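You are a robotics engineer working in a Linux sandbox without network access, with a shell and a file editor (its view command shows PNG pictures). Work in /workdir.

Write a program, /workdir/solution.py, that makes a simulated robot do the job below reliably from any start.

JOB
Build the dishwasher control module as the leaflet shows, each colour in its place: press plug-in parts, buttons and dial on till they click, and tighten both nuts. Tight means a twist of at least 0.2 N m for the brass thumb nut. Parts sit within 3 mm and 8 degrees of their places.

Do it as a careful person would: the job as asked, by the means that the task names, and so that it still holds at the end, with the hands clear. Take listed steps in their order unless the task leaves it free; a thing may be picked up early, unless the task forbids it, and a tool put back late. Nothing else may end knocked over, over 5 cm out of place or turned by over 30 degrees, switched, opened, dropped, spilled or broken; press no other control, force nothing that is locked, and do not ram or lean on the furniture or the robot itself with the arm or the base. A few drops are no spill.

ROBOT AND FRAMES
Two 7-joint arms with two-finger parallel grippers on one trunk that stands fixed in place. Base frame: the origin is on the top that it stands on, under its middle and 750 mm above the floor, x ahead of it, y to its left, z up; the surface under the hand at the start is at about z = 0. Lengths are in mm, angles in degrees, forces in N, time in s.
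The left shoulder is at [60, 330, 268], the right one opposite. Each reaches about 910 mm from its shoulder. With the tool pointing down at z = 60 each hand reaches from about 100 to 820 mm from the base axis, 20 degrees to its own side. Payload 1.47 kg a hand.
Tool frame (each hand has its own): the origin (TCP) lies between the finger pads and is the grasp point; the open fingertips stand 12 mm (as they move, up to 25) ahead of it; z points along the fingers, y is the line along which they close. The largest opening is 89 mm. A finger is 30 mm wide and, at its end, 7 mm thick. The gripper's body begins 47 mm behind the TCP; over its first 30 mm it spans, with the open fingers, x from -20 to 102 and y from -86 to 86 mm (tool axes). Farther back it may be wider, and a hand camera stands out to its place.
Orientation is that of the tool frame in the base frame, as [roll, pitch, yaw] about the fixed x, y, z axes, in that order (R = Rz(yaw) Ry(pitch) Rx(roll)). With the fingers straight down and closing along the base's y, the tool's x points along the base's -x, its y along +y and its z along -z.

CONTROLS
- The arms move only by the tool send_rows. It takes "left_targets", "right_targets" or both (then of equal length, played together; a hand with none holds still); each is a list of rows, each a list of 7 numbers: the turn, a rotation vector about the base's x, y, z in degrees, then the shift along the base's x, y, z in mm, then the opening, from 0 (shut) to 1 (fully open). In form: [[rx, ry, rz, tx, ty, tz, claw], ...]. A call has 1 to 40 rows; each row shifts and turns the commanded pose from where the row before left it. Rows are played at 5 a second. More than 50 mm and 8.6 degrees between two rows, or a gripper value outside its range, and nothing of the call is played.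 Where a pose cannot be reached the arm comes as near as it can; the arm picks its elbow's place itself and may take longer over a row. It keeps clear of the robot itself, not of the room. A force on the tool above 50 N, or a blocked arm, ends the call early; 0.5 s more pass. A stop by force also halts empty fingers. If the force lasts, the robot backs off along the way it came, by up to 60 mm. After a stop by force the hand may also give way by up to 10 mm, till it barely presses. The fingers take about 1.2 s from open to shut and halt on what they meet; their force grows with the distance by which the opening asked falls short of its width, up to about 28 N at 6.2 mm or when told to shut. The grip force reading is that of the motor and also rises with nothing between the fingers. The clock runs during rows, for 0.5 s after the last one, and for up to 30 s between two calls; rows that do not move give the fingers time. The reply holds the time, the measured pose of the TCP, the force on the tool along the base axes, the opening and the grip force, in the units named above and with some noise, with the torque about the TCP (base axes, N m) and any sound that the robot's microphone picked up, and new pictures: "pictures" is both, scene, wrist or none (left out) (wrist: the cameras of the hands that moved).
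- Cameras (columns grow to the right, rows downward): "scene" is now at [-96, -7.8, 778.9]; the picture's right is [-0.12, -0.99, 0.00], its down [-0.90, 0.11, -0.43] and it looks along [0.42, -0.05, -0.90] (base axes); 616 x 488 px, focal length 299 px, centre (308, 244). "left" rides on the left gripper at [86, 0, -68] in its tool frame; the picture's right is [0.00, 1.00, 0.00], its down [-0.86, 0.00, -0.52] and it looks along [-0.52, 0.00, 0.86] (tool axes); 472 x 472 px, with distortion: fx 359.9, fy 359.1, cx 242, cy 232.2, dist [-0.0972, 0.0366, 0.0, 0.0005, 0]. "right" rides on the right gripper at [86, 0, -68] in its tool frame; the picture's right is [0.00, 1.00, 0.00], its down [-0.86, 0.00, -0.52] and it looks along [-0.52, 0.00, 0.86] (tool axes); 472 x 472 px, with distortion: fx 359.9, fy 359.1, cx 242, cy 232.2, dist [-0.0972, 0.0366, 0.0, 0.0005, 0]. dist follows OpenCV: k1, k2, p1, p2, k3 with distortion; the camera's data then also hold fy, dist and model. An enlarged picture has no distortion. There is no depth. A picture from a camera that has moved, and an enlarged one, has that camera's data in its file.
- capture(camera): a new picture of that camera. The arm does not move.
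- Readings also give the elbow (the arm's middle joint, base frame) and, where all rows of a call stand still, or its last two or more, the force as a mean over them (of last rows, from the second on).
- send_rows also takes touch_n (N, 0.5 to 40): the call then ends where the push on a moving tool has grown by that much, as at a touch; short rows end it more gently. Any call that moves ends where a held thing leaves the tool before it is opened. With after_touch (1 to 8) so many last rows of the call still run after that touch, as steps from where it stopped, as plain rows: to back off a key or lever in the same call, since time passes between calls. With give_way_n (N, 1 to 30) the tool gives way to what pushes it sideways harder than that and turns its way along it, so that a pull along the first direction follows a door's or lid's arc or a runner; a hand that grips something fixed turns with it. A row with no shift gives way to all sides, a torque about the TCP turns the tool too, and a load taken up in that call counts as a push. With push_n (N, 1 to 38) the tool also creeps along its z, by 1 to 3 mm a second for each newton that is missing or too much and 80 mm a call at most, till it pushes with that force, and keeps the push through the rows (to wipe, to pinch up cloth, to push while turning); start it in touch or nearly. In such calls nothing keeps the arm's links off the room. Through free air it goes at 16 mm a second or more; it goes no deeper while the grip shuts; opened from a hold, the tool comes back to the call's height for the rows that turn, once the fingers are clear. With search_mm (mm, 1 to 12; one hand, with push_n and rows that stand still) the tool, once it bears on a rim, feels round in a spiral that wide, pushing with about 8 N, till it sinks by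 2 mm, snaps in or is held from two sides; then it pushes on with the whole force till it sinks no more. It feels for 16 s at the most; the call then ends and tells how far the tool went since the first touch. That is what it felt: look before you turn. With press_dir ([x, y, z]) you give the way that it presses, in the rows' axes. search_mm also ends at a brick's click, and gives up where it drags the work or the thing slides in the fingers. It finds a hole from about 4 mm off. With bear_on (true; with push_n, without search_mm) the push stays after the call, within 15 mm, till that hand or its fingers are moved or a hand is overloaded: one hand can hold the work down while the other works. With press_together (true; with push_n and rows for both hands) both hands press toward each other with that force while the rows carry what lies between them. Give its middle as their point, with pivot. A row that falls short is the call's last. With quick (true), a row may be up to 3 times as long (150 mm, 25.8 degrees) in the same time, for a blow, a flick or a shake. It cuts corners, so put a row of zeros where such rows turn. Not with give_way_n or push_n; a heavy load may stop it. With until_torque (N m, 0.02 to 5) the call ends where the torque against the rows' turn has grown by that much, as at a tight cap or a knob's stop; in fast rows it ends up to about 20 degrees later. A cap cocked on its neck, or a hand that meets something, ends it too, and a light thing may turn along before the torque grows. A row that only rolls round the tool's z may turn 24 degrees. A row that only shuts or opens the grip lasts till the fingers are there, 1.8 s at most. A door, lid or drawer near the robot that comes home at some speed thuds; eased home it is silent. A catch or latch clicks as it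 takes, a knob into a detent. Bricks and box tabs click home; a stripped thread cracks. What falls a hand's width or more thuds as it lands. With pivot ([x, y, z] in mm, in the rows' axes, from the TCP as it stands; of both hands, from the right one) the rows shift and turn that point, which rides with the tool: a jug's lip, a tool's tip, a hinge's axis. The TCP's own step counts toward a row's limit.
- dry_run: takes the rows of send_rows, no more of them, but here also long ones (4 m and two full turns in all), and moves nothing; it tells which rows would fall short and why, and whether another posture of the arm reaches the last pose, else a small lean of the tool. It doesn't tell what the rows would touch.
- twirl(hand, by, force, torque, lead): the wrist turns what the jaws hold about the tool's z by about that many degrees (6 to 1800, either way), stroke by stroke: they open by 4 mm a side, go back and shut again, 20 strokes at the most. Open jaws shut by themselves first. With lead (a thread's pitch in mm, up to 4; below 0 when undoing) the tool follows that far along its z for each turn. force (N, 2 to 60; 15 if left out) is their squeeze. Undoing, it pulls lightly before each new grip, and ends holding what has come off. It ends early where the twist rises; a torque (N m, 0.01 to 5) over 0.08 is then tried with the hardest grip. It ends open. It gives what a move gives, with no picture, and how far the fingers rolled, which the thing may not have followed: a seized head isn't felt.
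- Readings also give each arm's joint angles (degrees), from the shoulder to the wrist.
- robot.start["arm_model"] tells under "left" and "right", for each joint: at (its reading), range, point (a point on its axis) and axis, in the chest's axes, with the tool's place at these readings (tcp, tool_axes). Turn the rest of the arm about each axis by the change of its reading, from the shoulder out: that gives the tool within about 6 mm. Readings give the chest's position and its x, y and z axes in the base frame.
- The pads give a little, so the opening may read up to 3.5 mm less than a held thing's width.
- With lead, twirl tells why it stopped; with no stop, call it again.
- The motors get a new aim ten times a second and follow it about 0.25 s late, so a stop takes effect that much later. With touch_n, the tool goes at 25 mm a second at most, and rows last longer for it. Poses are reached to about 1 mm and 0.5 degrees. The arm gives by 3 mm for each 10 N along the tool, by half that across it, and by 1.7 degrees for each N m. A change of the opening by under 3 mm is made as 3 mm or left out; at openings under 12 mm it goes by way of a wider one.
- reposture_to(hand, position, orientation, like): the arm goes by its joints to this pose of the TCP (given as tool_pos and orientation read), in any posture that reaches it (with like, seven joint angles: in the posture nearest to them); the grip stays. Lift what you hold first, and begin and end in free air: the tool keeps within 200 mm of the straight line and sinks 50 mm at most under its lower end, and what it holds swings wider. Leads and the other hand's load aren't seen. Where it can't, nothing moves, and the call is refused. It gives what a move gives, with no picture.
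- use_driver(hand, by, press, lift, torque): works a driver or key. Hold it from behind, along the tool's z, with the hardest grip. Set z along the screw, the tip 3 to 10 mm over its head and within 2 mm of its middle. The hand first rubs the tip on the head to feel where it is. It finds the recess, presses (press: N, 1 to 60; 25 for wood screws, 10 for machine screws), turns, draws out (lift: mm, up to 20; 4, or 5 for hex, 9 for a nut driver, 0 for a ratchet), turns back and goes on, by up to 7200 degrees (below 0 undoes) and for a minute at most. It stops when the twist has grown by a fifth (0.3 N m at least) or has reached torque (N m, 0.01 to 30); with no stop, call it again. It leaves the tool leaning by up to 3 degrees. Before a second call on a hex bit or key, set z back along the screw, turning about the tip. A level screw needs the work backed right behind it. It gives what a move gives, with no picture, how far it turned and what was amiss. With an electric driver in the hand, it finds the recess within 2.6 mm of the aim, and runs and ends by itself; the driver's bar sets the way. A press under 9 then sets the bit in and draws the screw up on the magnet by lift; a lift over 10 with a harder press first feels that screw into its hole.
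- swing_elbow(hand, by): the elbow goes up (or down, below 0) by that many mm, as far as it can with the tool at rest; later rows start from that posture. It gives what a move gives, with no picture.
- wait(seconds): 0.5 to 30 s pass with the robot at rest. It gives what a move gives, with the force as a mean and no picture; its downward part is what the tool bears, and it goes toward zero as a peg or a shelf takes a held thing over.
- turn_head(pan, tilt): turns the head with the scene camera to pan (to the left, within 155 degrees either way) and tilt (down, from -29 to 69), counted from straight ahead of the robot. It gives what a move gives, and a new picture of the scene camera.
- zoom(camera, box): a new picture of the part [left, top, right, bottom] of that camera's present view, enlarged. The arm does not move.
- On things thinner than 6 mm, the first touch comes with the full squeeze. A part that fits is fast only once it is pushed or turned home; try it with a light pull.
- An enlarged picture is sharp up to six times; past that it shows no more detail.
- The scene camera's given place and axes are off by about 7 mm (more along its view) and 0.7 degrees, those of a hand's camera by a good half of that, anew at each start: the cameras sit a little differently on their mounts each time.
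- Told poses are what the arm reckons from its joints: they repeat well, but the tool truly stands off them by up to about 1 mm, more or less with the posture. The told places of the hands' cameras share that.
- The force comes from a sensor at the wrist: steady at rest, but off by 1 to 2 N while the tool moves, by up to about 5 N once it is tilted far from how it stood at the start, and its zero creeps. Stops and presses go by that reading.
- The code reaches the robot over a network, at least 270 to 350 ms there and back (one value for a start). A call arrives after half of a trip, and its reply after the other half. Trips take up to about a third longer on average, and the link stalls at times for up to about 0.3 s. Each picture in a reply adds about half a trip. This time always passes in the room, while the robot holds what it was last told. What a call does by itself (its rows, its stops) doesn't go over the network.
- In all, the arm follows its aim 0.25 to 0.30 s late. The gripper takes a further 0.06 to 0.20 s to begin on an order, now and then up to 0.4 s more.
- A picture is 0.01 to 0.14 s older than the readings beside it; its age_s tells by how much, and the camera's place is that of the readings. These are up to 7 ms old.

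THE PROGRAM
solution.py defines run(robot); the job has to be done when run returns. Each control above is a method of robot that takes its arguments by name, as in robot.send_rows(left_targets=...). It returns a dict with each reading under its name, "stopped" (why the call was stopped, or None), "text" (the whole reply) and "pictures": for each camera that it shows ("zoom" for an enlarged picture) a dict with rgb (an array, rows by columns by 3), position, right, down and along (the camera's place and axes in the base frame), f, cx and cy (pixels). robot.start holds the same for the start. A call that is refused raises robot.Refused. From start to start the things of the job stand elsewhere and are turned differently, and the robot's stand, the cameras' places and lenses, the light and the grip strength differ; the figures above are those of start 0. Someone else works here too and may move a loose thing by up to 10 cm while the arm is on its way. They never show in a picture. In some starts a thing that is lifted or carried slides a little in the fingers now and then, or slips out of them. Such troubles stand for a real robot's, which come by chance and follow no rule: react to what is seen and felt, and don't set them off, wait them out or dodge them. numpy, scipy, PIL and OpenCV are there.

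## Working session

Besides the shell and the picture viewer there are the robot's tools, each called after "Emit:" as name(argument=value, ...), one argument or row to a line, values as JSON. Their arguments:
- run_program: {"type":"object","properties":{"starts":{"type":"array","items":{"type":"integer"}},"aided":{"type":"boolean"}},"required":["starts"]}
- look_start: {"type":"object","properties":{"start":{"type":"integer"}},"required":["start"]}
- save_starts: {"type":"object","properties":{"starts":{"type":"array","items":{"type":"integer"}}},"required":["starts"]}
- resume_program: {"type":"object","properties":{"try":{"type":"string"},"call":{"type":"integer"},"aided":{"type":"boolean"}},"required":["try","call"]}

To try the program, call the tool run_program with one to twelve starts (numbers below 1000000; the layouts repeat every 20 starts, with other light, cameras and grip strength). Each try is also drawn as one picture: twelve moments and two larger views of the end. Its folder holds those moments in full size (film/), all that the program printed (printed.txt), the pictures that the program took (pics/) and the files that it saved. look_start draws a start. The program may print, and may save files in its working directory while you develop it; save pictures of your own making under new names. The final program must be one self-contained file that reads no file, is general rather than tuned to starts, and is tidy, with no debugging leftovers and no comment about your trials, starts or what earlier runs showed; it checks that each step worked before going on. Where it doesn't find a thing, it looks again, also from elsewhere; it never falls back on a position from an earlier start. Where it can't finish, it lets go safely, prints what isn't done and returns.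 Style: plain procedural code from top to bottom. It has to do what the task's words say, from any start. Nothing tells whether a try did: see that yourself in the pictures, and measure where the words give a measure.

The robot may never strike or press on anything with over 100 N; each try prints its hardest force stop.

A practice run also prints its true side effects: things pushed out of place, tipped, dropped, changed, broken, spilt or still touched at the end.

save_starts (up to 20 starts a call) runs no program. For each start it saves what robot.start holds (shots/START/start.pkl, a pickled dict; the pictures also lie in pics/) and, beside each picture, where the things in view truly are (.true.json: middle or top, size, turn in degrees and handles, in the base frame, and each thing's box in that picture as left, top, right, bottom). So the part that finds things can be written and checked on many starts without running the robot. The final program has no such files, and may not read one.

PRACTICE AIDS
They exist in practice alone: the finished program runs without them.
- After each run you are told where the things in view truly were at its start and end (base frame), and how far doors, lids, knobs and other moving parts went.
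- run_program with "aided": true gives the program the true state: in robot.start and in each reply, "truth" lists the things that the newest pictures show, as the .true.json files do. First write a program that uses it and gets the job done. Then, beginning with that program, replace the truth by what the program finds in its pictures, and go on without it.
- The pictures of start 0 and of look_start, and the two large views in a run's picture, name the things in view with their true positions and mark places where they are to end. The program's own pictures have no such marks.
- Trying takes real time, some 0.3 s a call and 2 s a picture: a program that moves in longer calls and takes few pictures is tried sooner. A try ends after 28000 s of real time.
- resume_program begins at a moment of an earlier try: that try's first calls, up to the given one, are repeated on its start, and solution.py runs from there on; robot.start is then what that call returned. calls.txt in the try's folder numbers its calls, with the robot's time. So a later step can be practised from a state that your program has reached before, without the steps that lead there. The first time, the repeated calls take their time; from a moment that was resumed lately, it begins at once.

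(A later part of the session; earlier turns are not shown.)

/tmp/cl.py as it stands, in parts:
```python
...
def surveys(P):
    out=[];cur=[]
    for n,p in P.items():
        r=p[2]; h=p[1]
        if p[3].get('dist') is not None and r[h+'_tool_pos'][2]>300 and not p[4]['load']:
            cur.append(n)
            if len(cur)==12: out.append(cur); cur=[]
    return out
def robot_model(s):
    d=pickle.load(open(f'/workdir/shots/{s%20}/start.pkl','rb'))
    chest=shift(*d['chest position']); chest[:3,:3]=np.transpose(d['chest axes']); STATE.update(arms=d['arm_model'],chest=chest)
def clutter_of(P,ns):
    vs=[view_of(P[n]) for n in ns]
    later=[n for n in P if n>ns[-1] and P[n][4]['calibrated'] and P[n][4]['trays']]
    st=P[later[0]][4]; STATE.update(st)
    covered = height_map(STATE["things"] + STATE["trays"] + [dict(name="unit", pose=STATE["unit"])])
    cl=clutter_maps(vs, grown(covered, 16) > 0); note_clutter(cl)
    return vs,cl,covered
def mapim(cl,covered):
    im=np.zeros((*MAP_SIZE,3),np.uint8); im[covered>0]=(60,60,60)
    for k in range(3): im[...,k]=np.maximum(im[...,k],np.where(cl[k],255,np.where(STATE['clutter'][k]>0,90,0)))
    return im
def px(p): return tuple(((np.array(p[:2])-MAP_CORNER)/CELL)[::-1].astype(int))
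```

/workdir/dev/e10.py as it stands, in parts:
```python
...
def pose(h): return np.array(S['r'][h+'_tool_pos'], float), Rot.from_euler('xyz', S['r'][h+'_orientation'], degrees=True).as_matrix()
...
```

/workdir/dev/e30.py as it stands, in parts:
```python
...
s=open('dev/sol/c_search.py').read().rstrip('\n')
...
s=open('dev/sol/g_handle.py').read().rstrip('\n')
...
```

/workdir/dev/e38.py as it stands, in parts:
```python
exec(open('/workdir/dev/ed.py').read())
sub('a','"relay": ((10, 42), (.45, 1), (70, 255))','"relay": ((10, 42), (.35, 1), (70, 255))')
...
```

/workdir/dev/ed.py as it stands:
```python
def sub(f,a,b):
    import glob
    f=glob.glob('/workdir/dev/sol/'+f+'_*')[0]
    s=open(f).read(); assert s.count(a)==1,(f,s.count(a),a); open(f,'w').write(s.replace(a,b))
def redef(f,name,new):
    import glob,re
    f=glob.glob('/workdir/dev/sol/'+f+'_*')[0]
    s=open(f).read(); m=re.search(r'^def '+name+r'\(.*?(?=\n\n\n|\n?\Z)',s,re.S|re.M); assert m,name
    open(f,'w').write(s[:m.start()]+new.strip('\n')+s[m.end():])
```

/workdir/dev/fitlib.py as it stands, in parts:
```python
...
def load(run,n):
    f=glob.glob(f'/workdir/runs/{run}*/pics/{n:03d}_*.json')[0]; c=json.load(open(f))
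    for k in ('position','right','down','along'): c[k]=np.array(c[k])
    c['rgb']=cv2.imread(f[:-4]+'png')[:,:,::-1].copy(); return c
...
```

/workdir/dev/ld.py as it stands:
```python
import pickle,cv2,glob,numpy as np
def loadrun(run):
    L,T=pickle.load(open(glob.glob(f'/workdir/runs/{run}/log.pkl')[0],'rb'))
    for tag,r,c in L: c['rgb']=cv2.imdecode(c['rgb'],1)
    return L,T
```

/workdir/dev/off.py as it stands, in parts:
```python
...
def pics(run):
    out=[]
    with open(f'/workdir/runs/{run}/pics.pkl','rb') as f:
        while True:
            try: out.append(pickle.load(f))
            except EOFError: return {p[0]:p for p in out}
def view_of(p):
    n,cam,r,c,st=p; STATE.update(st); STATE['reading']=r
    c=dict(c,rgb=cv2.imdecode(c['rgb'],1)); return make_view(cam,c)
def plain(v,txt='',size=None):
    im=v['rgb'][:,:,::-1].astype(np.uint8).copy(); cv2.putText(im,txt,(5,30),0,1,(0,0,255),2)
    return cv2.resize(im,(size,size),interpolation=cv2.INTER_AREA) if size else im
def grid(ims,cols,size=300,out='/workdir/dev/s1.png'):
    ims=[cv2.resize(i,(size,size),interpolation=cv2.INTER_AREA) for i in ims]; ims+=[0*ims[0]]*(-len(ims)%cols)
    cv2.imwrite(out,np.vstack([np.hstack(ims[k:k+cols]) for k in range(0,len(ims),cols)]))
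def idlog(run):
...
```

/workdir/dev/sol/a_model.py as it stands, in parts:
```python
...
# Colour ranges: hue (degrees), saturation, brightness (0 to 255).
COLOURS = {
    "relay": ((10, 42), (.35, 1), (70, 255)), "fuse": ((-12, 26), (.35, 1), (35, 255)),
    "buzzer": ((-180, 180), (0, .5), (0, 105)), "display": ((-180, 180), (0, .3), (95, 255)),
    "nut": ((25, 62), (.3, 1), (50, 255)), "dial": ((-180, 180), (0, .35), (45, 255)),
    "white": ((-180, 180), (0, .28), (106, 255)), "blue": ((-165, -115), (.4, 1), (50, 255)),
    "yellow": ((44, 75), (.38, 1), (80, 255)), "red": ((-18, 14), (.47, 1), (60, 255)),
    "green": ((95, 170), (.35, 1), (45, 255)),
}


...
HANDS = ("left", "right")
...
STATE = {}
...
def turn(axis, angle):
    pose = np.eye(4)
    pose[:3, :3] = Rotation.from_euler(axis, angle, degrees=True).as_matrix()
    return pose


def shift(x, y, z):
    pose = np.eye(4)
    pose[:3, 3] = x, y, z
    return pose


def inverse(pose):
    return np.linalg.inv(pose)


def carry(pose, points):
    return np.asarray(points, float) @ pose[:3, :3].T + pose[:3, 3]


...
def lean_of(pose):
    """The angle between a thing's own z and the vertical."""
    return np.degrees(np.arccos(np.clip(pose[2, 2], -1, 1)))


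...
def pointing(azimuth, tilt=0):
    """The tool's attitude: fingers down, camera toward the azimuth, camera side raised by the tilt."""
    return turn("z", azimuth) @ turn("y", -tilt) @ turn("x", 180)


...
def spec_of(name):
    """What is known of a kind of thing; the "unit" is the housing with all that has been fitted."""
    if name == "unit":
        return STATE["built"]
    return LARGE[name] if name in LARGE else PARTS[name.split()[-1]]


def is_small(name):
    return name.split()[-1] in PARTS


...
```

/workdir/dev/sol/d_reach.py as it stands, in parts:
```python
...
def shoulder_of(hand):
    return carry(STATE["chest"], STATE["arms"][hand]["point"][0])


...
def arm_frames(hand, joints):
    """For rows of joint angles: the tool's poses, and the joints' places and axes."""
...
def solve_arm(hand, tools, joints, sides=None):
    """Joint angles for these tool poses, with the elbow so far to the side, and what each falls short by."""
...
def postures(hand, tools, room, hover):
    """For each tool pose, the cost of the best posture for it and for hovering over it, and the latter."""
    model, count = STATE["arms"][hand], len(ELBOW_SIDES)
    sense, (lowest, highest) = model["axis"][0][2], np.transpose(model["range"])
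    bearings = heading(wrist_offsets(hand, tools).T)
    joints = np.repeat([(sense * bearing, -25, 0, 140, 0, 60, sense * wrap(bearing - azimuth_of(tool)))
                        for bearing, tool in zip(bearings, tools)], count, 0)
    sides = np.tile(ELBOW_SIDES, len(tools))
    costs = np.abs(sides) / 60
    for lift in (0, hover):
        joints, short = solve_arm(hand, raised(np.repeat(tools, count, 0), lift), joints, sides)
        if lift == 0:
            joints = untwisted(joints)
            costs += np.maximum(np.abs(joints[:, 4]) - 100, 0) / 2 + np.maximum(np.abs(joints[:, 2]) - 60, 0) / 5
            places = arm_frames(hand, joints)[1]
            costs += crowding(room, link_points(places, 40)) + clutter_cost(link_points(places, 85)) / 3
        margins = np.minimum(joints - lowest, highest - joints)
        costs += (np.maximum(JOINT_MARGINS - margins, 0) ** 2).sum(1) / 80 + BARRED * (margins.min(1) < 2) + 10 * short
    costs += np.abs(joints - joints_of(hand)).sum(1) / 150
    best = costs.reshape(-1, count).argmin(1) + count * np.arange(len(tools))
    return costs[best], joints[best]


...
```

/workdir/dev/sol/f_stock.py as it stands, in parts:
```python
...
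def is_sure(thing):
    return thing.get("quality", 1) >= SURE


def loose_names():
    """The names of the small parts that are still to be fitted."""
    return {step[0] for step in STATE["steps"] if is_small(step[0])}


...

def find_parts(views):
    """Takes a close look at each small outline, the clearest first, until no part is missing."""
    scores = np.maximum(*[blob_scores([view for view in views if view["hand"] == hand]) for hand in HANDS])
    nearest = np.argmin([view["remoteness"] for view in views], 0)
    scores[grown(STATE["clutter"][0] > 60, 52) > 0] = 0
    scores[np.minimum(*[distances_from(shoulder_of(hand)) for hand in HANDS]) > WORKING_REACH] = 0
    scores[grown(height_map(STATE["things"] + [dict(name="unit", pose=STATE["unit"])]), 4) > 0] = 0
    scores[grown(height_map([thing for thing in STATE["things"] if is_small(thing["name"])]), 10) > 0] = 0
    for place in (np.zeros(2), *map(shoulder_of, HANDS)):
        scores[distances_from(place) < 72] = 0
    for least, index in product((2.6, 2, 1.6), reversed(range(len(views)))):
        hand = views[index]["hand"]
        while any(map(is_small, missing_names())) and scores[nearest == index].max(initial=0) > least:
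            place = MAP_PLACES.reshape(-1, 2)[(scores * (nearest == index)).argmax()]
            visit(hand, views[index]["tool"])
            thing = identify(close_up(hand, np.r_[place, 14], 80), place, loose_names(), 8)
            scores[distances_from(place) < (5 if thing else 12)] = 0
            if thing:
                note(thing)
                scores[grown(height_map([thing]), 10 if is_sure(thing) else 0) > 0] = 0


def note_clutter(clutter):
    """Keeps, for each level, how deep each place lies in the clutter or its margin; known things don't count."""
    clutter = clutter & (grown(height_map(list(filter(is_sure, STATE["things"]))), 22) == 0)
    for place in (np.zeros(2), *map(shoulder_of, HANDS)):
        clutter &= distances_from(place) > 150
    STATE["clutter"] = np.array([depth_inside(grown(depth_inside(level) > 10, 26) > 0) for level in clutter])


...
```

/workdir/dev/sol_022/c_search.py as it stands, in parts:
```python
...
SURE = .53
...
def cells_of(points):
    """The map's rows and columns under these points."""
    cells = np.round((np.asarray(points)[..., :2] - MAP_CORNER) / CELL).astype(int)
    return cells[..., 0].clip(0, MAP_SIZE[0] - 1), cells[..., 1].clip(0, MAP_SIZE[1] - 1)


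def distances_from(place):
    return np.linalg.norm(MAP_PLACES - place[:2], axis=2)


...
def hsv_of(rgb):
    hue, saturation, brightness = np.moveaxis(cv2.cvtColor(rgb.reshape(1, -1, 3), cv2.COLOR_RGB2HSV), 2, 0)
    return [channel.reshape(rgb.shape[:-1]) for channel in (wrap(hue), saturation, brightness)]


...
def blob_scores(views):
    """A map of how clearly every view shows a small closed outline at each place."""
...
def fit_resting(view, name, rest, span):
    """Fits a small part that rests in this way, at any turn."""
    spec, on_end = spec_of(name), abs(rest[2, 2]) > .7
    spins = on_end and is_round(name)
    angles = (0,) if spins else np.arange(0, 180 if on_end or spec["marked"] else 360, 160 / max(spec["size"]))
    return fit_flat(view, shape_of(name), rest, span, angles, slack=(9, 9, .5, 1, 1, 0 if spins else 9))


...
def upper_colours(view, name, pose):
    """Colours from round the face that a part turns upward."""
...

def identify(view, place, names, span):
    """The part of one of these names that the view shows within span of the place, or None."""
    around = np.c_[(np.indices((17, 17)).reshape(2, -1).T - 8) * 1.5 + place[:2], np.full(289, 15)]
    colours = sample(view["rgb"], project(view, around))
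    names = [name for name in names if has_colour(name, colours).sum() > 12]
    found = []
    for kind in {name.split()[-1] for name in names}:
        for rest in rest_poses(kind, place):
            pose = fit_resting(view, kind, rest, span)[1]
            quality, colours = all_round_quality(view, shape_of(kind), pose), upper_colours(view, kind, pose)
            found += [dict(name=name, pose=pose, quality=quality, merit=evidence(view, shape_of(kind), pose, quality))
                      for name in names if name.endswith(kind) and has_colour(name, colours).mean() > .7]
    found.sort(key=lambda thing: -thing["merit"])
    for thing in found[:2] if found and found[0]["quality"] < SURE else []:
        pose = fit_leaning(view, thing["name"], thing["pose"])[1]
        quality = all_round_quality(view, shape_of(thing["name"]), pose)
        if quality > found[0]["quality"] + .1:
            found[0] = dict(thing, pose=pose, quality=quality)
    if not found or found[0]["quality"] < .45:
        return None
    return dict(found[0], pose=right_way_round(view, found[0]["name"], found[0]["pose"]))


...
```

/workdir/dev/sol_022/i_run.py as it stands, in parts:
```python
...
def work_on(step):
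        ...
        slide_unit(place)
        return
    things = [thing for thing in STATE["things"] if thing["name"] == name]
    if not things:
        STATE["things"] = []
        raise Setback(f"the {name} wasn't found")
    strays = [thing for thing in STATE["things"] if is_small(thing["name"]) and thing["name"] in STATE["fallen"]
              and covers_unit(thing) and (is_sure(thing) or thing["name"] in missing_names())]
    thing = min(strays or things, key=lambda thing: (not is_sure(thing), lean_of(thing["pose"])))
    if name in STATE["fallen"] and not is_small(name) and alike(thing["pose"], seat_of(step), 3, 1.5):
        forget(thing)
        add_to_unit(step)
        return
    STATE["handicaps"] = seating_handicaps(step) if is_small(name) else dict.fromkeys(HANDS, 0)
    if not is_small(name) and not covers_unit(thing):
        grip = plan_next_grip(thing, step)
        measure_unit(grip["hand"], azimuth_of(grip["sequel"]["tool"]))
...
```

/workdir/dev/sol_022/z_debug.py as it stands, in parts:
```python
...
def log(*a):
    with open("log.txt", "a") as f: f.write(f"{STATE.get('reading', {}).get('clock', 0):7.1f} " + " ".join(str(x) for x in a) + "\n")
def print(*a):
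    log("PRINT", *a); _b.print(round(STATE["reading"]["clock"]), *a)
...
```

```bash
cd /workdir; grep -n "take_stock\|identify.*dial\|plan_grip dial" runs/023_start62/log.txt | cut -c1-200; echo; grep "take_stock\|identify.*display\|plan_grip disp" runs/023_start45/log.txt | cut -c1-200; python3 -c "
import pickle; s=pickle.load(open('shots/0/start.pkl','rb')); print(s['arm_model']['left']['range'])"; for r in runs/023_start*; do echo -n "$r: "; grep -m1 take_stock $r/log.txt | cut -c1-150; done
```

```text
98:  142.3     identify [634 114] -> dial q0.60 [647.3 111.   16.1] yaw82.1 lean65.4 (1.1s)
117:  164.4     identify [ 414 -582] -> dial q0.60 [ 412.1 -579.8   16.9] yaw0.0 lean1.7 (1.2s)
122:  172.0     take_stock missing [] doubtful [('display', array([645.9, 101. ,  10.1]))] (55.1s)
617:  856.3     identify [ 414 -584] -> dial q0.54 [ 411.9 -579.7   17.2] yaw0.0 lean0.5 (0.3s)
618:  856.3     take_stock missing [] doubtful [] (20.0s)
733: 1022.3     take_stock missing [] doubtful [] (20.1s)
848: 1160.8     identify [638 110] -> dial q0.59 [647.2 102.3  15.2] yaw75.2 lean113.2 (0.2s)
865: 1173.4     take_stock missing [] doubtful [] (18.5s)
1348: 1876.9     plan_grip dial cost 100.0  (1.0s)
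1414: 1949.2     identify [ 414 -586] -> dial q0.58 [ 411.8 -579.6   17.4] yaw-0.0 lean0.4 (0.1s)
1415: 1949.2     take_stock missing [] doubtful [] (15.5s)
1416: 1949.2     plan_grip dial cost 1.0 right fit gap5 [ 411.8 -579.6   36.5] az75 t0.0 (0.5s)
1419: 1952.6     identify [ 412. -580.] -> dial q0.64 [ 412.2 -579.8   17.4] yaw0.0 lean0.5 (0.1s)
1420: 1952.6     plan_grip dial cost 0.1 right fit gap5 [ 412.2 -579.8   36.5] az75 t0.0 (0.6s)

  409.6     take_stock missing ['display'] doubtful [('relay', array([184.9, 154.2,  18.8])), ('relay', array([402.9, 390.7,  22.8])), ('relay', array([269.2, 415.5,  17.1])), ('relay', array([205.6, 
  605.7     identify [582 144] -> display q0.46 [572.6 145.4  13.7] yaw6.1 lean24.6 (1.2s)
  905.2     take_stock missing ['display'] doubtful [('white plug', array([613. , 165.2,   6. ])), ('white plug', array([556.1, 144.9,   6. ])), ('display', array([572.6, 145.4,  13.7])), ('white plug
 1340.4     plan_grip display cost 100.0  (0.4s)
 1411.7     identify [380 386] -> display q0.87 [382.9 381.4  19.6] yaw89.7 lean0.4 (1.0s)
 1435.6     take_stock missing [] doubtful [] (23.7s)
 1435.6     plan_grip display cost 3.4 left fit gap5 [382.9 381.4  41.8] az90 t0.0 (0.3s)
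 1440.0     plan_grip display cost 3.4 left fit gap5 [382.9 381.4  41.8] az90 t0.0 (0.2s)
 1447.3     identify [383. 381.] -> display q0.87 [382.3 381.3  20.2] yaw89.8 lean0.4 (1.0s)
 1447.3     plan_grip display cost 0.0 left fit gap5 [382.3 381.3  42.5] az90 t0.0 (0.2s)
 1713.9     take_stock missing [] doubtful [] (24.6s)
 1944.6     take_stock missing ['yellow plug'] doubtful [('white cap', array([569.3, 129.4,  10.3])), ('white cap', array([590.2, 163.5,   9. ]))] (61.6s)
 2112.8     take_stock missing ['yellow plug'] doubtful [] (46.4s)
 2335.8     take_stock missing ['yellow plug'] doubtful [('nut', array([ 423.5, -593.1,   20.9])), ('nut', array([ 424.2, -347.6,   21.6]))] (60.9s)
 2570.5     take_stock missing ['yellow plug'] doubtful [('dial', array([568.3, 146.1,  17.9])), ('dial', array([  81.5, -708.2,   17. ]))] (68.0s)
 2738.3     take_stock missing ['yellow plug'] doubtful [] (47.3s)
 2858.4     take_stock missing [] doubtful [('nut', array([ 424.3, -347.5,   21.5]))] (27.7s)
[[-175.0, 175.0], [-116.0, 118.0], [-175.0, 175.0], [-3.0, 181.0], [-175.0, 175.0], [-95.0, 178.0], [-175.0, 175.0]]
runs/023_start41:   163.9     take_stock missing [] doubtful [] (53.7s)
runs/023_start45:   409.6     take_stock missing ['display'] doubtful [('relay', array([184.9, 154.2,  18.8])), ('relay', array([402.9, 390.7,  22.8])), ('relay', array
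runs/023_start46:   177.0     take_stock missing [] doubtful [] (54.7s)
runs/023_start48:   167.2     take_stock missing [] doubtful [] (56.8s)
runs/023_start50:   178.9     take_stock missing [] doubtful [] (54.9s)
runs/023_start52:   179.1     take_stock missing [] doubtful [] (56.1s)
runs/023_start58:   195.3     take_stock missing [] doubtful [] (64.3s)
runs/023_start59:   184.0     take_stock missing [] doubtful [] (61.9s)
runs/023_start62:   172.0     take_stock missing [] doubtful [('display', array([645.9, 101. ,  10.1]))] (55.1s)
runs/023_start63:   172.7     take_stock missing [] doubtful [] (56.1s)
runs/023_start71:   162.6     take_stock missing [] doubtful [] (56.1s)
runs/023_start75:   195.1     take_stock missing [] doubtful [] (65.0s)
```

```bash
cd /workdir; cat > /tmp/t5.py <<'EOF'
exec(open('/workdir/dev/off.py').read())
ims=[]
P=pics('023_start45'); I=idlog('023_start45')
sel=[e for e in I if np.hypot(*(e[1]-(383,382)))<32][:5]+[e for e in I if 'white cap' in e[2] and e[1][0]>520][:3]+[e for e in I if 'dial' in e[2] and e[1][0]>520][:1]
for n,pl,t in sel:
    print(n,pl,t); ims.append(plain(view_of(P[n]),f'{n}'))
P=pics('023_start62'); I=idlog('023_start62')
for n,pl,t in [e for e in I if 'dial' in e[2] and e[1][0]>520][:1]:
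    print(n,pl,t); ims.append(plain(view_of(P[n]),f'62 {n}'))
grid(ims,5,260)
EOF
OMP_NUM_THREADS=1 python3 /tmp/t5.py
```

```text
62 [382. 364.] fuse q0.56 [382.  371.3  14.1] yaw90.1 lean89.9
65 [384. 354.] None
68 [380. 398.] fuse q0.58 [384.2 391.8  14.1] yaw89.4 lean90.0
140 [372. 354.] None
152 [388. 410.] None
339 [590. 166.] white cap q0.55 [582.4 162.2   9. ] yaw4.8 lean91.8
344 [534. 138.] white cap q0.54 [540.6 143.6  12.5] yaw89.1 lean105.2
942 [580. 162.] white cap q0.57 [577.2 162.2   9. ] yaw5.2 lean88.1
70 [640. 112.] dial q0.54 [646.6 116.3  14.3] yaw75.0 lean112.5
68 [634. 114.] dial q0.60 [647.3 111.   16.1] yaw82.1 lean65.4
```

View /workdir/dev/s1.png

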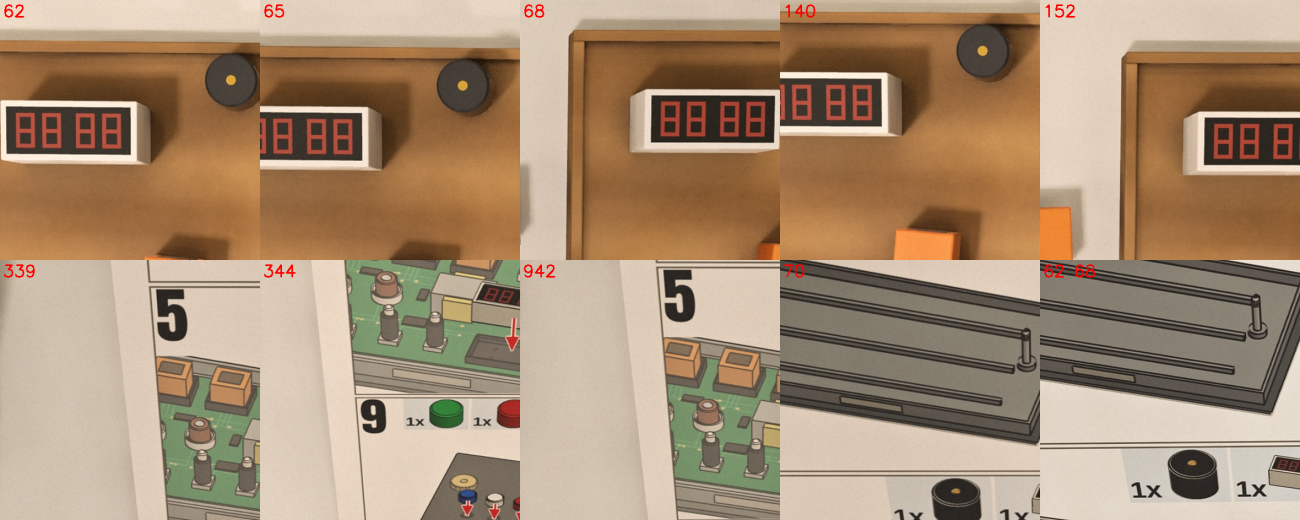

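```bash
cd /workdir; cat /tmp/cl.py; ls dev/*.py | tr '\n' ' '
```

```text
exec(open('/workdir/dev/off.py').read())
def surveys(P):
    out=[];cur=[]
    for n,p in P.items():
        r=p[2]; h=p[1]
        if p[3].get('dist') is not None and r[h+'_tool_pos'][2]>300 and not p[4]['load']:
            cur.append(n)
            if len(cur)==12: out.append(cur); cur=[]
    return out
def robot_model(s):
    d=pickle.load(open(f'/workdir/shots/{s%20}/start.pkl','rb'))
    chest=shift(*d['chest position']); chest[:3,:3]=np.transpose(d['chest axes']); STATE.update(arms=d['arm_model'],chest=chest)
def clutter_of(P,ns):
    vs=[view_of(P[n]) for n in ns]
    later=[n for n in P if n>ns[-1] and P[n][4]['calibrated'] and P[n][4]['trays']]
    st=P[later[0]][4]; STATE.update(st)
    covered = height_map(STATE["things"] + STATE["trays"] + [dict(name="unit", pose=STATE["unit"])])
    cl=clutter_maps(vs, grown(covered, 16) > 0); note_clutter(cl)
    return vs,cl,covered
def mapim(cl,covered):
    im=np.zeros((*MAP_SIZE,3),np.uint8); im[covered>0]=(60,60,60)
    for k in range(3): im[...,k]=np.maximum(im[...,k],np.where(cl[k],255,np.where(STATE['clutter'][k]>0,90,0)))
    return im
def px(p): return tuple(((np.array(p[:2])-MAP_CORNER)/CELL)[::-1].astype(int))
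dev/allt.py dev/base.py dev/build.py dev/common0.py dev/e1.py dev/e10.py dev/e2.py dev/e3.py dev/e30.py dev/e31.py dev/e32.py dev/e33.py dev/e34.py dev/e35.py dev/e36.py dev/e37.py dev/e38.py dev/e4.py dev/e5.py dev/e6.py dev/e7.py dev/e8.py dev/e9.py dev/ed.py dev/fb.py dev/fh.py dev/fh2.py dev/fitlib.py dev/ld.py dev/mock.py dev/off.py dev/resume.py dev/sh.py dev/sheet.py dev/t1.py dev/t10.py dev/t11.py dev/t2.py dev/t20.py dev/t21.py dev/t21b.py dev/t22.py dev/t23.py dev/t3.py dev/t30.py dev/t31.py dev/t32.py dev/t33.py dev/t34.py dev/t35.py dev/t36.py dev/t37.py dev/t38.py dev/t39.py dev/t4.py dev/t40.py dev/t41.py dev/t42.py dev/t43.py dev/t5.py dev/t6.py dev/t7.py dev/t8.py dev/t9.py dev/tr.py 
```

```bash
cd /workdir; cat > /tmp/t6.py <<'EOF'
exec(open('/tmp/cl.py').read())
import re,os
runs=sorted(os.path.basename(r) for r in glob.glob('/workdir/runs/02[23]*'))
for run in runs[int(sys.argv[1])::2]:
    P=pics(run); s=int(run.split('start')[1]); robot_model(s)
    vs,cl,cov=clutter_of(P,surveys(P)[0]); STATE['things']=[t for t in STATE['things'] if not is_small(t['name'])]; note_clutter(cl)
    seen=[]
    for l in open(f'/workdir/runs/{run}/log.txt'):
        m=re.search(r'identify \[([^]]*)\] -> (.*) q([\d.]+) \[([^]]*)\] yaw([-\d.]+) lean([\d.]+)',l)
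        if m:
            p=np.array(m[4].split(),float); d=STATE['clutter'][(slice(None),*cells_of(p))]
            if d[0]>12 and not any(np.hypot(*(p-q)[:2])<12 for q in seen) and float(m[3])>.5:
                seen.append(p); print(s,m[2],m[3],p[:2].round(),'lean',round(float(m[6])),d.round())
EOF
(OMP_NUM_THREADS=1 python3 /tmp/t6.py 0 > /tmp/a0.txt &) ; OMP_NUM_THREADS=1 python3 /tmp/t6.py 1 > /tmp/a1.txt; sleep 8; cat /tmp/a0.txt /tmp/a1.txt | sort -n | tr -s ' ' | head -80
```

```text
40 display 0.74 [365. 474.] lean 0 [38. 22. 0.]
40 relay 0.72 [421. 462.] lean 90 [32. 0. 0.]
45 dial 0.57 [552. 121.] lean 109 [19. 19. 19.]
49 dial 0.57 [646. 153.] lean 116 [14. 14. 14.]
53 nut 0.58 [ 422. -282.] lean 0 [31. 15. 0.]
53 nut 0.60 [ 427. -237.] lean 0 [38. 25. 0.]
56 dial 0.51 [ 477. -189.] lean 92 [30. 28. 25.]
56 display 0.72 [365. 476.] lean 8 [38. 27. 0.]
56 relay 0.73 [318. 465.] lean 90 [36. 0. 0.]
57 display 0.74 [417. 475.] lean 1 [39. 22. 0.]
57 relay 0.82 [356. 470.] lean 90 [38. 21. 0.]
58 display 0.75 [306. 474.] lean 3 [37. 26. 0.]
58 relay 0.73 [352. 467.] lean 91 [34. 0. 0.]
58 relay 0.79 [378. 505.] lean 90 [38. 17. 0.]
62 display 0.51 [646. 101.] lean 89 [12. 12. 12.]
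```

```bash
cd /workdir; cat > /tmp/t7.py <<'EOF'
exec(open('/tmp/cl.py').read())
ims=[]
for run,ph in (('023_start45',[(577,162),(540,144),(647,116),(552,121)]),('023_start62',[(647,111)])):
    P=pics(run); s=int(run.split('start')[1]); robot_model(s)
    vs,cl,cov=clutter_of(P,surveys(P)[0]); STATE['things']=[t for t in STATE['things'] if not is_small(t['name'])]; note_clutter(cl)
    im=mapim(cl,cov)
    for p in ph: cv2.circle(im,tuple(map(int,px(p))),4,(0,0,255),-1)
    ims.append(im[::-1,::-1][:,200:660].copy())
    ims.append(plain(vs[8])); 
grid(ims,4,360)
EOF
OMP_NUM_THREADS=1 python3 /tmp/t7.py
```

```text
(no output)
```

View /workdir/dev/s1.png

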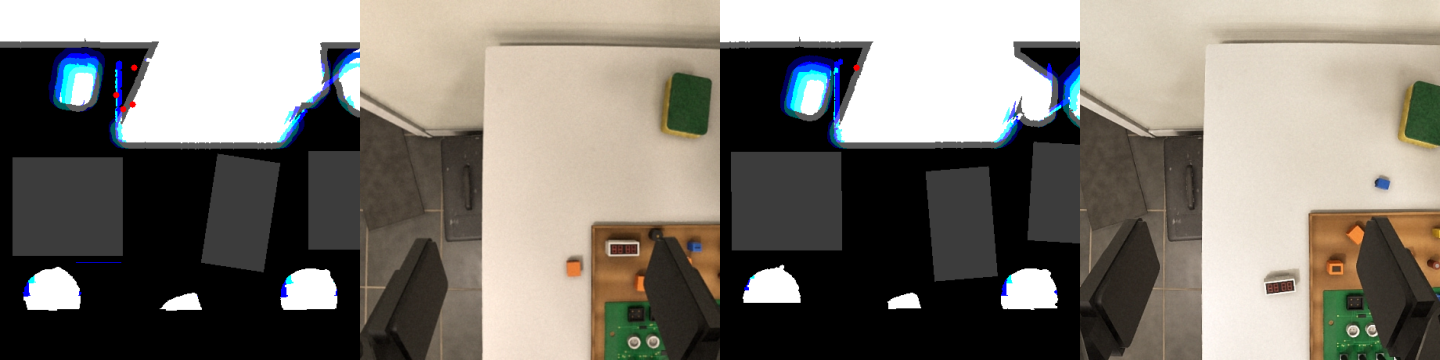

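```bash
cd /workdir; cat > /tmp/t8.py <<'EOF'
import glob,re,numpy as np,collections
real=collections.defaultdict(list); surv=collections.defaultdict(list); ph=collections.defaultdict(list)
for f in sorted(glob.glob('/workdir/runs/0[12]*/log.txt')):
    if f.split('/')[3][:3] not in ('017','018','020','021','022','023'): continue
    L=open(f).read().split('\n'); E=[]
    for i,l in enumerate(L):
        m=re.search(r'identify \[([^]]*)\] -> (.*) q([\d.]+) \[([^]]*)\] yaw([-\d.]+) lean([\d.]+)',l)
        if m:
            hover='plan_grip '+m[2] in ' '.join(L[i+1:i+8]) and 'take_stock' not in ' '.join(L[i+1:i+8])
            E.append((hover,m[2],float(m[3]),np.array(m[4].split(),float),float(m[6])))
    H=[e for e in E if e[0]]
    done='The module is built' in L[-2]+L[-3]
    for hv,n,q,p,lean in E:
        key=(n.split()[-1] if 'white' not in n else n,'end' if abs(lean-90)>80 else 'side' if abs(lean-90)<10 else 'lean')
        if hv: real[key].append(q)
        elif any(h[1]==n and np.hypot(*(h[3]-p)[:2])<7 for h in H): surv[key].append(q)
        elif done and (p[0]>535 or abs(p[1])<170): ph[key].append(q)
for k in sorted(set(real)|set(ph)):
    f=lambda a:(f'{len(a):4d} '+' '.join(f'{x:.2f}' for x in np.percentile(a,[0,10,50,90,100]))) if a else ' '*29
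    print(f'{k[0]:10s} {k[1]:5s}','hover',f(real[k]),' survey',f(surv[k]),' other',f(ph[k]))
EOF
python3 /tmp/t8.py
```

```text
buzzer     end   hover   64 0.53 0.74 0.81 0.88 0.91  survey   55 0.58 0.69 0.75 0.83 0.89  other    1 0.48 0.48 0.48 0.48 0.48
buzzer     lean  hover                                survey                                other   12 0.47 0.48 0.51 0.51 0.52
buzzer     side  hover    1 0.79 0.79 0.79 0.79 0.79  survey    1 0.66 0.66 0.66 0.66 0.66  other                              
cap        end   hover  145 0.56 0.80 0.85 0.90 0.93  survey  141 0.67 0.76 0.81 0.90 0.93  other                              
cap        side  hover   10 0.54 0.60 0.73 0.85 0.86  survey    4 0.55 0.57 0.69 0.76 0.77  other                              
dial       end   hover   86 0.53 0.59 0.67 0.72 0.76  survey   58 0.53 0.56 0.60 0.67 0.70  other                              
dial       lean  hover    3 0.47 0.49 0.57 0.61 0.62  survey    3 0.67 0.67 0.67 0.68 0.68  other   12 0.51 0.52 0.57 0.60 0.60
dial       side  hover    1 0.66 0.66 0.66 0.66 0.66  survey                                other    5 0.45 0.45 0.47 0.54 0.57
display    end   hover   61 0.67 0.76 0.83 0.90 0.92  survey   52 0.51 0.70 0.79 0.89 0.91  other                              
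display    lean  hover                                survey    1 0.81 0.81 0.81 0.81 0.81  other    3 0.46 0.46 0.46 0.56 0.58
display    side  hover    3 0.64 0.67 0.81 0.83 0.83  survey                                other    4 0.45 0.47 0.51 0.53 0.54
fuse       end   hover   94 0.64 0.70 0.75 0.78 0.81  survey   55 0.55 0.59 0.65 0.71 0.73  other                              
fuse       side  hover   68 0.59 0.63 0.70 0.81 0.83  survey   55 0.48 0.51 0.62 0.69 0.74  other                              
nut        end   hover  108 0.59 0.65 0.70 0.74 0.77  survey  116 0.52 0.56 0.62 0.67 0.75  other                              
nut        lean  hover    3 0.55 0.59 0.76 0.78 0.79  survey    7 0.67 0.68 0.70 0.74 0.75  other                              
nut        side  hover                                survey                                other    1 0.46 0.46 0.46 0.46 0.46
plug       end   hover  129 0.57 0.86 0.92 0.93 0.95  survey   34 0.66 0.69 0.77 0.83 0.87  other                              
plug       side  hover  151 0.54 0.81 0.89 0.93 0.95  survey  101 0.57 0.71 0.79 0.87 0.89  other                              
relay      end   hover  169 0.62 0.79 0.88 0.92 0.94  survey   64 0.55 0.66 0.77 0.82 0.87  other                              
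relay      lean  hover                                survey                                other    2 0.46 0.46 0.48 0.50 0.50
relay      side  hover  141 0.77 0.81 0.91 0.93 0.94  survey  114 0.56 0.65 0.73 0.83 0.89  other   13 0.45 0.45 0.47 0.50 0.51
white cap  end   hover   43 0.51 0.60 0.89 0.92 0.93  survey   62 0.45 0.50 0.81 0.91 0.94  other                              
white cap  lean  hover                                survey                                other    7 0.54 0.56 0.61 0.62 0.64
white cap  side  hover                                survey                                other   13 0.45 0.47 0.52 0.57 0.57
white plug end   hover   74 0.55 0.69 0.78 0.88 0.92  survey   30 0.68 0.72 0.78 0.82 0.88  other    6 0.47 0.47 0.51 0.56 0.57
white plug lean  hover                                survey    1 0.60 0.60 0.60 0.60 0.60  other    2 0.48 0.50 0.58 0.66 0.68
white plug side  hover   50 0.57 0.72 0.84 0.88 0.92  survey   35 0.57 0.66 0.76 0.86 0.89  other   11 0.45 0.46 0.48 0.56 0.63
```

```bash
cd /workdir; cat > /tmp/t9.py <<'EOF'
exec(open('/tmp/cl.py').read())
import re,os
runs=sorted(os.path.basename(r) for r in glob.glob('/workdir/runs/02[23]*'))
for run in runs[int(sys.argv[1])::2]:
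    P=pics(run); s=int(run.split('start')[1]); robot_model(s)
    ns=surveys(P)[0]; vs,cl,cov=clutter_of(P,ns)
    S=[blob_scores([v for v in vs if v['hand']==h]) for h in HANDS]
    S2=[np.where(np.min([v['remoteness'] for v in vs if v['hand']==h],0)<np.inf,x,np.nan) for h,x in zip(HANDS,S)]
    seen=[]; first=True
    for l in open(f'/workdir/runs/{run}/log.txt'):
        if 'take_stock' in l: first=False
        m=re.search(r'identify \[([^]]*)\] -> (.*) q([\d.]+) \[([^]]*)\] yaw([-\d.]+) lean([\d.]+)',l)
        if m:
            p=np.array(m[4].split(),float); c=cells_of(np.array(m[1].split(),float)); sc=np.array([x[c] for x in S2])
            ph=p[0]>535 and abs(p[1])<200
            if (ph or first and np.nanmin(sc)<2.6) and not any(np.hypot(*(p-q)[:2])<12 for q in seen) and float(m[3])>.52:
                seen.append(p); print(s,'PH' if ph else '  ',m[2],m[3],p[:2].round(),'lean',round(float(m[6])),sc.round(1))
EOF
(OMP_NUM_THREADS=1 python3 /tmp/t9.py 0 > /tmp/a0.txt 2>&1 &) ; OMP_NUM_THREADS=1 python3 /tmp/t9.py 1 > /tmp/a1.txt 2>&1; sleep 8; cat /tmp/a0.txt /tmp/a1.txt | sort -n | tr -s ' ' | head -70
```

```text
40 PH white plug 0.55 [612. 175.] lean 178 [1.1 nan]
42 fuse 0.62 [364. 174.] lean 98 [2.3 nan]
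43 fuse 0.65 [333. 252.] lean 90 [2.6 nan]
44 relay 0.53 [154. 311.] lean 90 [ 2. nan]
44 white cap 0.54 [ 319. -112.] lean 0 [2.1 2.5]
45 dial 0.58 [ 404. -590.] lean 1 [nan 2.5]
45 nut 0.60 [ 404. -350.] lean 3 [nan 1.8]
45 relay 0.54 [187. 415.] lean 169 [1.6 nan]
45 PH dial 0.54 [647. 116.] lean 112 [1.2 3.1]
45 PH dial 0.57 [552. 121.] lean 109 [1. 1.]
45 PH dial 0.58 [648. 130.] lean 111 [1.2 2.6]
45 PH white cap 0.54 [541. 144.] lean 105 [1.2 nan]
45 PH white cap 0.55 [582. 162.] lean 92 [1.1 nan]
45 PH white cap 0.59 [648. 95.] lean 112 [1.3 3.1]
45 PH white plug 0.56 [570. 161.] lean 90 [1.2 nan]
46 fuse 0.55 [376. 256.] lean 90 [2.2 nan]
47 fuse 0.53 [370. 195.] lean 90 [2.3 nan]
47 fuse 0.54 [341. 180.] lean 90 [2.4 nan]
47 white cap 0.53 [ 435. -256.] lean 0 [nan 2.1]
49 nut 0.75 [ 375. -202.] lean 0 [1.6 3.9]
49 PH dial 0.57 [646. 153.] lean 116 [ 1. nan]
49 PH dial 0.57 [651. 186.] lean 116 [0.9 nan]
52 fuse 0.63 [371. 211.] lean 90 [2.3 nan]
54 dial 0.55 [246. 90.] lean 76 [1.8 1.7]
55 fuse 0.69 [336. 202.] lean 91 [2.5 nan]
56 display 0.54 [ 624. -202.] lean 87 [1.8 1.3]
56 white plug 0.54 [ 547. -207.] lean 90 [1.7 1.2]
56 white plug 0.56 [ 524. -203.] lean 110 [2.7 1.2]
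58 white cap 0.56 [ 362. -274.] lean 0 [nan 2.1]
59 dial 0.62 [ 406. -574.] lean 1 [nan 2.1]
59 fuse 0.63 [368. 257.] lean 90 [2.5 nan]
62 fuse 0.56 [365. 173.] lean 76 [2.3 nan]
62 PH dial 0.60 [647. 111.] lean 65 [1.2 2.6]
63 fuse 0.69 [373. 197.] lean 91 [2.5 nan]
63 PH white plug 0.57 [591. 176.] lean 177 [0.9 nan]
75 fuse 0.60 [335. 201.] lean 90 [2.2 nan]
75 PH dial 0.65 [614. 78.] lean 94 [0.6 2.3]
```

```bash
cd /workdir; cat > /tmp/t10.py <<'EOF'
exec(open('/tmp/cl.py').read())
import re,os
runs=sorted(os.path.basename(r) for r in glob.glob('/workdir/runs/02[0-3]*'))
rows=[]
for run in runs:
    s=int(run.split('start')[1]); robot_model(s); J={}
    L=open(f'/workdir/runs/{run}/log.txt').read().split('\n')
    for i,l in enumerate(L):
        m=re.search(r'#\d+ ([lr]) (repo|send) \d+ (\{[^}]*\})? ?\[([^]]*)\] az(-?\d+) t(-?[\d.]+) (j\[([^]]*)\])?',l)
        if not m: continue
        h={'l':'left','r':'right'}[m[1]]; T=shift(*np.array(m[4].split(),float))@pointing(float(m[5]),float(m[6]))
        if m[8]: J[h]=np.array(m[8].split(),float); continue
        if h in J and J[h][3]>158 or h in J and "didn't get where" in L[min(i+2,len(L)-1)]:
            q,_=solve_arm(h,T[None],J[h][None]); bad="didn't get where" in L[min(i+2,len(L)-1)]
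            if bad or q[0,3]>173: rows.append((run,bad,h,tuple((T[:2,3]/15).round()),T[:3,3].round(),m[5],m[6],q[0].round(),np.hypot(*(T[:3,3]-shoulder_of(h))[:2]).round()))
best={}
for r in rows:
    k=(r[0],r[1],r[2],r[3])
    if k not in best or r[7][3]>best[k][7][3]: best[k]=r
for r in sorted(best.values(),key=lambda r:(r[1],-r[7][3]))[:14]+[r for r in best.values() if r[1]]: print(r[0],r[1],r[2][0],*r[4:])
EOF
OMP_NUM_THREADS=1 python3 /tmp/t10.py | tr -s ' '
```

```text
021_start15 False r [ 110. -140. 83.] 129 0.7 [ 63. -51. 18. 181. 19. 50. -67.] 197.0
020_start35 False r [ 200. -150. 55.] -80 -21.3 [ 0. -54. 56. 180. 81. 60. 66.] 228.0
022_start42 False r [ 159. -154. 82.] 200 -0.3 [ 48. -48. 20. 180. 20. 48. -152.] 202.0
022_start42 False r [ 157. -154. 83.] 199 -0.7 [ 48. -49. 21. 180. 20. 49. -151.] 201.0
020_start25 False r [ 165. -150. 83.] 201 -0.3 [ 60. -45. -0. 179. -1. 45. -141.] 208.0
021_start2 False r [ 165. -159. 84.] 15 0.6 [ 34. -54. 37. 179. 36. 55. 20.] 200.0
022_start51 False r [ 152. -144. 81.] 189 0.4 [ 63. -44. 1. 179. 1. 45. -126.] 207.0
023_start45 False r [ 165. -151. 82.] 201 -0.3 [ 60. -44. -1. 179. -1. 45. -141.] 207.0
023_start58 False r [ 195. -170. 80.] 110 0.2 [ 49. -43. 1. 179. 1. 44. -61.] 209.0
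023_start62 False r [ 161. -153. 83.] 31 -0.2 [ 73. -47. -19. 179. -18. 48. 41.] 204.0
023_start71 False r [ 150. -143. 81.] 175 -0.1 [ 64. -44. 0. 179. 0. 45. -111.] 208.0
020_start28 False r [ 286. -299. 28.] 135 -0.2 [ 10. -20. -3. 178. -3. 22. -125.] 228.0
020_start29 False r [ 218. -188. 85.] 136 -1.1 [ 42. -43. 1. 178. -1. 45. -93.] 213.0
020_start29 False r [ 218. -188. 84.] 135 -0.1 [ 42. -42. -0. 178. -0. 45. -93.] 213.0
021_start23 True l [148. 263. 93.] 124 57.2 [143. 30. -89. 153. 14. 86. 153.] 110.0
021_start3 True l [147. 263. 96.] 123 57.2 [145. 30. -90. 154. 14. 86. 152.] 110.0
023_start63 True l [147. 267. 107.] -55 -25.0 [ 69. -52. -28. 173. -21. 83. 9.] 107.0
023_start63 True l [157. 278. 105.] 214 56.6 [ 37. -17. -52. 162. 9. 81. -159.] 110.0
023_start75 True l [ 200. -150. 117.] 99 20.8 [116. 42. -54. 93. 27. 83. 154.] 500.0
023_start75 True r [ 130. -153. 82.] -1 0.6 [ 24. -78. 62. 177. 61. 79. 28.] 191.0
```

```bash
cd /workdir; cp -r dev/sol dev/sol_023; cat > dev/e39.py <<'EOF'
exec(open('/workdir/dev/ed.py').read())
import re
f='/workdir/dev/sol/a_model.py'; s=open(f).read()
s=re.sub(r'COLOURS = \{.*?\n\}\n','''COLOURS = {
    "relay": ((8, 46), (.28, 1), (70, 255)), "fuse": ((-12, 27), (.28, 1), (35, 255)),
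    "buzzer": ((-180, 180), (0, .5), (0, 120)), "display": ((-180, 180), (0, .3), (95, 255)),
    "nut": ((23, 65), (.3, 1), (50, 255)), "dial": ((-180, 180), (0, .37), (45, 255)),
    "white": ((-180, 180), (0, .28), (106, 255)), "blue": ((-170, -115), (.29, 1), (50, 255)),
    "yellow": ((35, 75), (.38, 1), (80, 255)), "red": ((-18, 16), (.42, 1), (60, 255)),
    "green": ((95, 170), (.3, 1), (45, 255)),
}
''',s,flags=re.S); open(f,'w').write(s)
sub('c','''    """Fits a small part that rests in this way, at any turn."""
    spec, on_end = spec_of(name), abs(rest[2, 2]) > .7
''','''    """Fits a small part that rests in this way, at any turn; a long one may be seen by either end."""
    spec, on_end = spec_of(name), abs(rest[2, 2]) > .7
    span, step = (span + 12, 1.5) if max(spec["size"]) > 30 else (span, 1)
''')
sub('c','rest, span, angles, slack=(9, 9, .5, 1, 1, 0 if spins else 9))','rest, span, angles, step, (9, 9, .5, 1, 1, 0 if spins else 9))')
sub('d','''            places = arm_frames(hand, joints)[1]
''','''            costs += np.maximum(-joints[:, 5], 0) / 8
            places = arm_frames(hand, joints)[1]
''')
sub('f','''def find_parts(views):
    """Takes a close look at each small outline, the clearest first, until no part is missing."""
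    scores = np.maximum(*[blob_scores([view for view in views if view["hand"] == hand]) for hand in HANDS])
    nearest = np.argmin([view["remoteness"] for view in views], 0)
''','''def may_be_drawn(thing):
    """Whether a find may be a drawing on the leaflet: colourless, not upright, unclear and by something tall."""
    colourless = COLOURS[thing["name"].split()[0]][1][0] == 0
    return (colourless and lean_of(thing["pose"]) > 20 and thing["quality"] < .67
            and STATE["clutter"][-1][distances_from(thing["pose"][:3, 3]) < 60].any())


def find_parts(views):
    """Takes a close look at each small outline, the clearest first, until no part is missing."""
    scores = {hand: blob_scores([view for view in views if view["hand"] == hand]) for hand in HANDS}
    nearest = np.argmin([view["remoteness"] for view in views], 0)
    nearer_hand = np.array([view["hand"] for view in views])[nearest]
    scores = np.maximum(*[scores[hand] * np.where(nearer_hand == hand, 1, .6) for hand in HANDS])
''')
sub('f','''            scores[distances_from(place) < (5 if thing else 12)] = 0
            if thing:
''','''            scores[distances_from(place) < (5 if thing else 12)] = 0
            if thing and not may_be_drawn(thing):
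''')
sub('i','key=lambda thing: (not is_sure(thing), lean_of(thing["pose"])))','key=lambda thing: (-min(thing.get("quality", 1), SURE), lean_of(thing["pose"])))')
EOF
python3 dev/e39.py; cat > /tmp/t11.py <<'EOF'
exec(open('/workdir/dev/off.py').read())
import os
# replay all survey close-ups of some runs with the new identify, and list the changes
for run in sys.argv[1:]:
    P=pics(run); I=idlog(run); n=0; t0=time.time(); ch=0
    for k,pl,t in I[:int(os.environ.get('N',70))]:
        v=view_of(P[k]); r=identify(v,pl,loose_names(),8); n+=1
        new=f"{r['name']} q{r['quality']:.2f} {r['pose'][:3,3].round()} lean{lean_of(r['pose']):.0f}" if r else 'None'
        if new.split(' q')[0]!=t.split(' q')[0]: print(run[-2:],k,pl,t[:45],'=>',new)
    print(run,n,round(time.time()-t0))
EOF
(OMP_NUM_THREADS=1 N=110 python3 /tmp/t11.py 023_start45 023_start41 > /tmp/a0.txt 2>&1 &) ; OMP_NUM_THREADS=1 python3 /tmp/t11.py 023_start62 023_start75 023_start58 022_start47 > /tmp/a1.txt 2>&1; sleep 15; cat /tmp/a0.txt /tmp/a1.txt | tr -s ' ' | head -70
```

```text
45 62 [382. 364.] fuse q0.56 [382. 371.3 14.1] yaw90.1 lean89 => display q0.84 [381. 382. 19.] lean1
45 68 [380. 398.] fuse q0.58 [384.2 391.8 14.1] yaw89.4 lean90 => display q0.78 [383. 381. 19.] lean0
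45 70 [640. 112.] dial q0.54 [646.6 116.3 14.3] yaw75.0 lean11 => None
45 107 [182. 158.] relay q0.49 [184.7 154.2 18.4] yaw90.1 lean8 => None
45 116 [214. 152.] None => relay q0.47 [213. 154. 19.] lean98
45 153 [400. 406.] relay q0.50 [402.9 390.7 22.8] yaw91.1 lean1 => display q0.57 [384. 386. 18.] lean94
45 161 [176. 426.] relay q0.54 [186.7 414.8 11.5] yaw179.5 lean => None
023_start45 110 118
023_start41 39 31
62 68 [634. 114.] dial q0.60 [647.3 111. 16.1] yaw82.1 lean65 => display q0.59 [647. 98. 14.] lean26
023_start62 68 36
75 59 [344. 346.] None => display q0.87 [347. 335. 20.] lean0
023_start75 70 68
023_start58 60 61
022_start47 52 44
```

```bash
cd /workdir; cat > dev/e40.py <<'EOF'
exec(open('/workdir/dev/ed.py').read())
sub('c','''def identify(view, place, names, span):''','''def lies_at(name, pose, place):
    """Whether a small part in this pose covers the place, or nearly so."""
    offset = carry(inverse(pose), [*place[:2], pose[2, 3]])
    return (np.abs(offset) < np.array(spec_of(name)["size"]) / 2 + 5).all()


def identify(view, place, names, span):''')
sub('c','''            pose = fit_resting(view, kind, rest, span)[1]
''','''            pose = fit_resting(view, kind, rest, span)[1]
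            if not lies_at(kind, pose, place):
                continue
''')
EOF
python3 dev/e40.py; (OMP_NUM_THREADS=1 N=60 python3 /tmp/t11.py 023_start45 023_start52 023_start63 > /tmp/a0.txt 2>&1 &) ; OMP_NUM_THREADS=1 python3 /tmp/t11.py 023_start75 022_start56 022_start49 > /tmp/a1.txt 2>&1; sleep 15; cat /tmp/a0.txt /tmp/a1.txt | tr -s ' ' | head -70
```

```text
45 62 [382. 364.] fuse q0.56 [382. 371.3 14.1] yaw90.1 lean89 => display q0.84 [381. 382. 19.] lean1
45 68 [380. 398.] fuse q0.58 [384.2 391.8 14.1] yaw89.4 lean90 => display q0.78 [383. 381. 19.] lean0
45 70 [640. 112.] dial q0.54 [646.6 116.3 14.3] yaw75.0 lean11 => display q0.45 [639. 91. 11.] lean178
45 107 [182. 158.] relay q0.49 [184.7 154.2 18.4] yaw90.1 lean8 => None
45 116 [214. 152.] None => relay q0.47 [213. 154. 19.] lean98
023_start45 60 74
023_start52 48 49
63 484 [399. 320.] None => buzzer q0.86 [399. 320. 16.] lean1
023_start63 60 61
75 59 [344. 346.] None => display q0.87 [347. 335. 20.] lean0
023_start75 70 80
56 79 [ 650. -140.] None => fuse q0.49 [ 661. -142. 10.] lean173
56 104 [ 638. -174.] dial q0.45 [ 632.2 -177.7 14. ] yaw71.8 lea => None
56 109 [ 638. -192.] None => display q0.48 [ 635. -204. 23.] lean88
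56 110 [ 620. -184.] display q0.45 [ 625.1 -190.9 10. ] yaw80.5 => white plug q0.47 [ 622. -175. 9.] lean180
022_start56 70 88
49 693 [640. 146.] dial q0.57 [646.1 153.4 16.7] yaw83.6 lean11 => None
022_start49 55 35
```

```bash
cd /workdir; cat > /tmp/t12.py <<'EOF'
exec(open('/workdir/dev/off.py').read())
P=pics('023_start63'); v=view_of(P[484]); r=identify(v,np.array([399,320.]),loose_names(),8)
print([np.percentile(x,[5,30,50,70,95]) for x in hsv_of(upper_colours(v,'buzzer',r['pose']))])
# colour cast and brightness of the bench in the start pictures of all runs
import os
out=[]
for run in sorted(os.path.basename(r) for r in glob.glob('/workdir/runs/02[0-3]*')):
    with open(f'/workdir/runs/{run}/pics.pkl','rb') as f:
        recs=[pickle.load(f) for _ in range(12)]
    for k in (1,10):
        im=cv2.imdecode(recs[k][3]['rgb'],1).reshape(-1,3).astype(float); b=im[im.sum(1)>np.percentile(im.sum(1),80)].mean(0)
        out.append((b[0]/b[1],b[2]/b[1],b[1],int(run.split('start')[1])))
out=np.array(out); print(np.percentile(out[:,:3],[0,5,50,95,100],axis=0)); print(out[np.argsort(out[:,1])[:6]])
EOF
OMP_NUM_THREADS=1 python3 /tmp/t12.py
```

```text
[array([ 0., 90., 90., 90., 90.]), array([0.  , 0.02, 0.02, 0.02, 0.02]), array([ 99.84, 102.34, 104.62, 108.24, 112.47])]
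[[  0.96   0.9  167.47]
 [  0.97   0.92 175.78]
 [  1.01   0.96 203.93]
 [  1.07   0.99 230.15]
 [  1.08   1.   254.99]]
[[  1.04   0.9  188.9    4.  ]
 [  1.03   0.91 175.15  47.  ]
 [  1.07   0.91 214.11  62.  ]
 [  1.07   0.91 186.48   2.  ]
 [  1.04   0.91 167.47  57.  ]
 [  1.08   0.92 214.    45.  ]]
```

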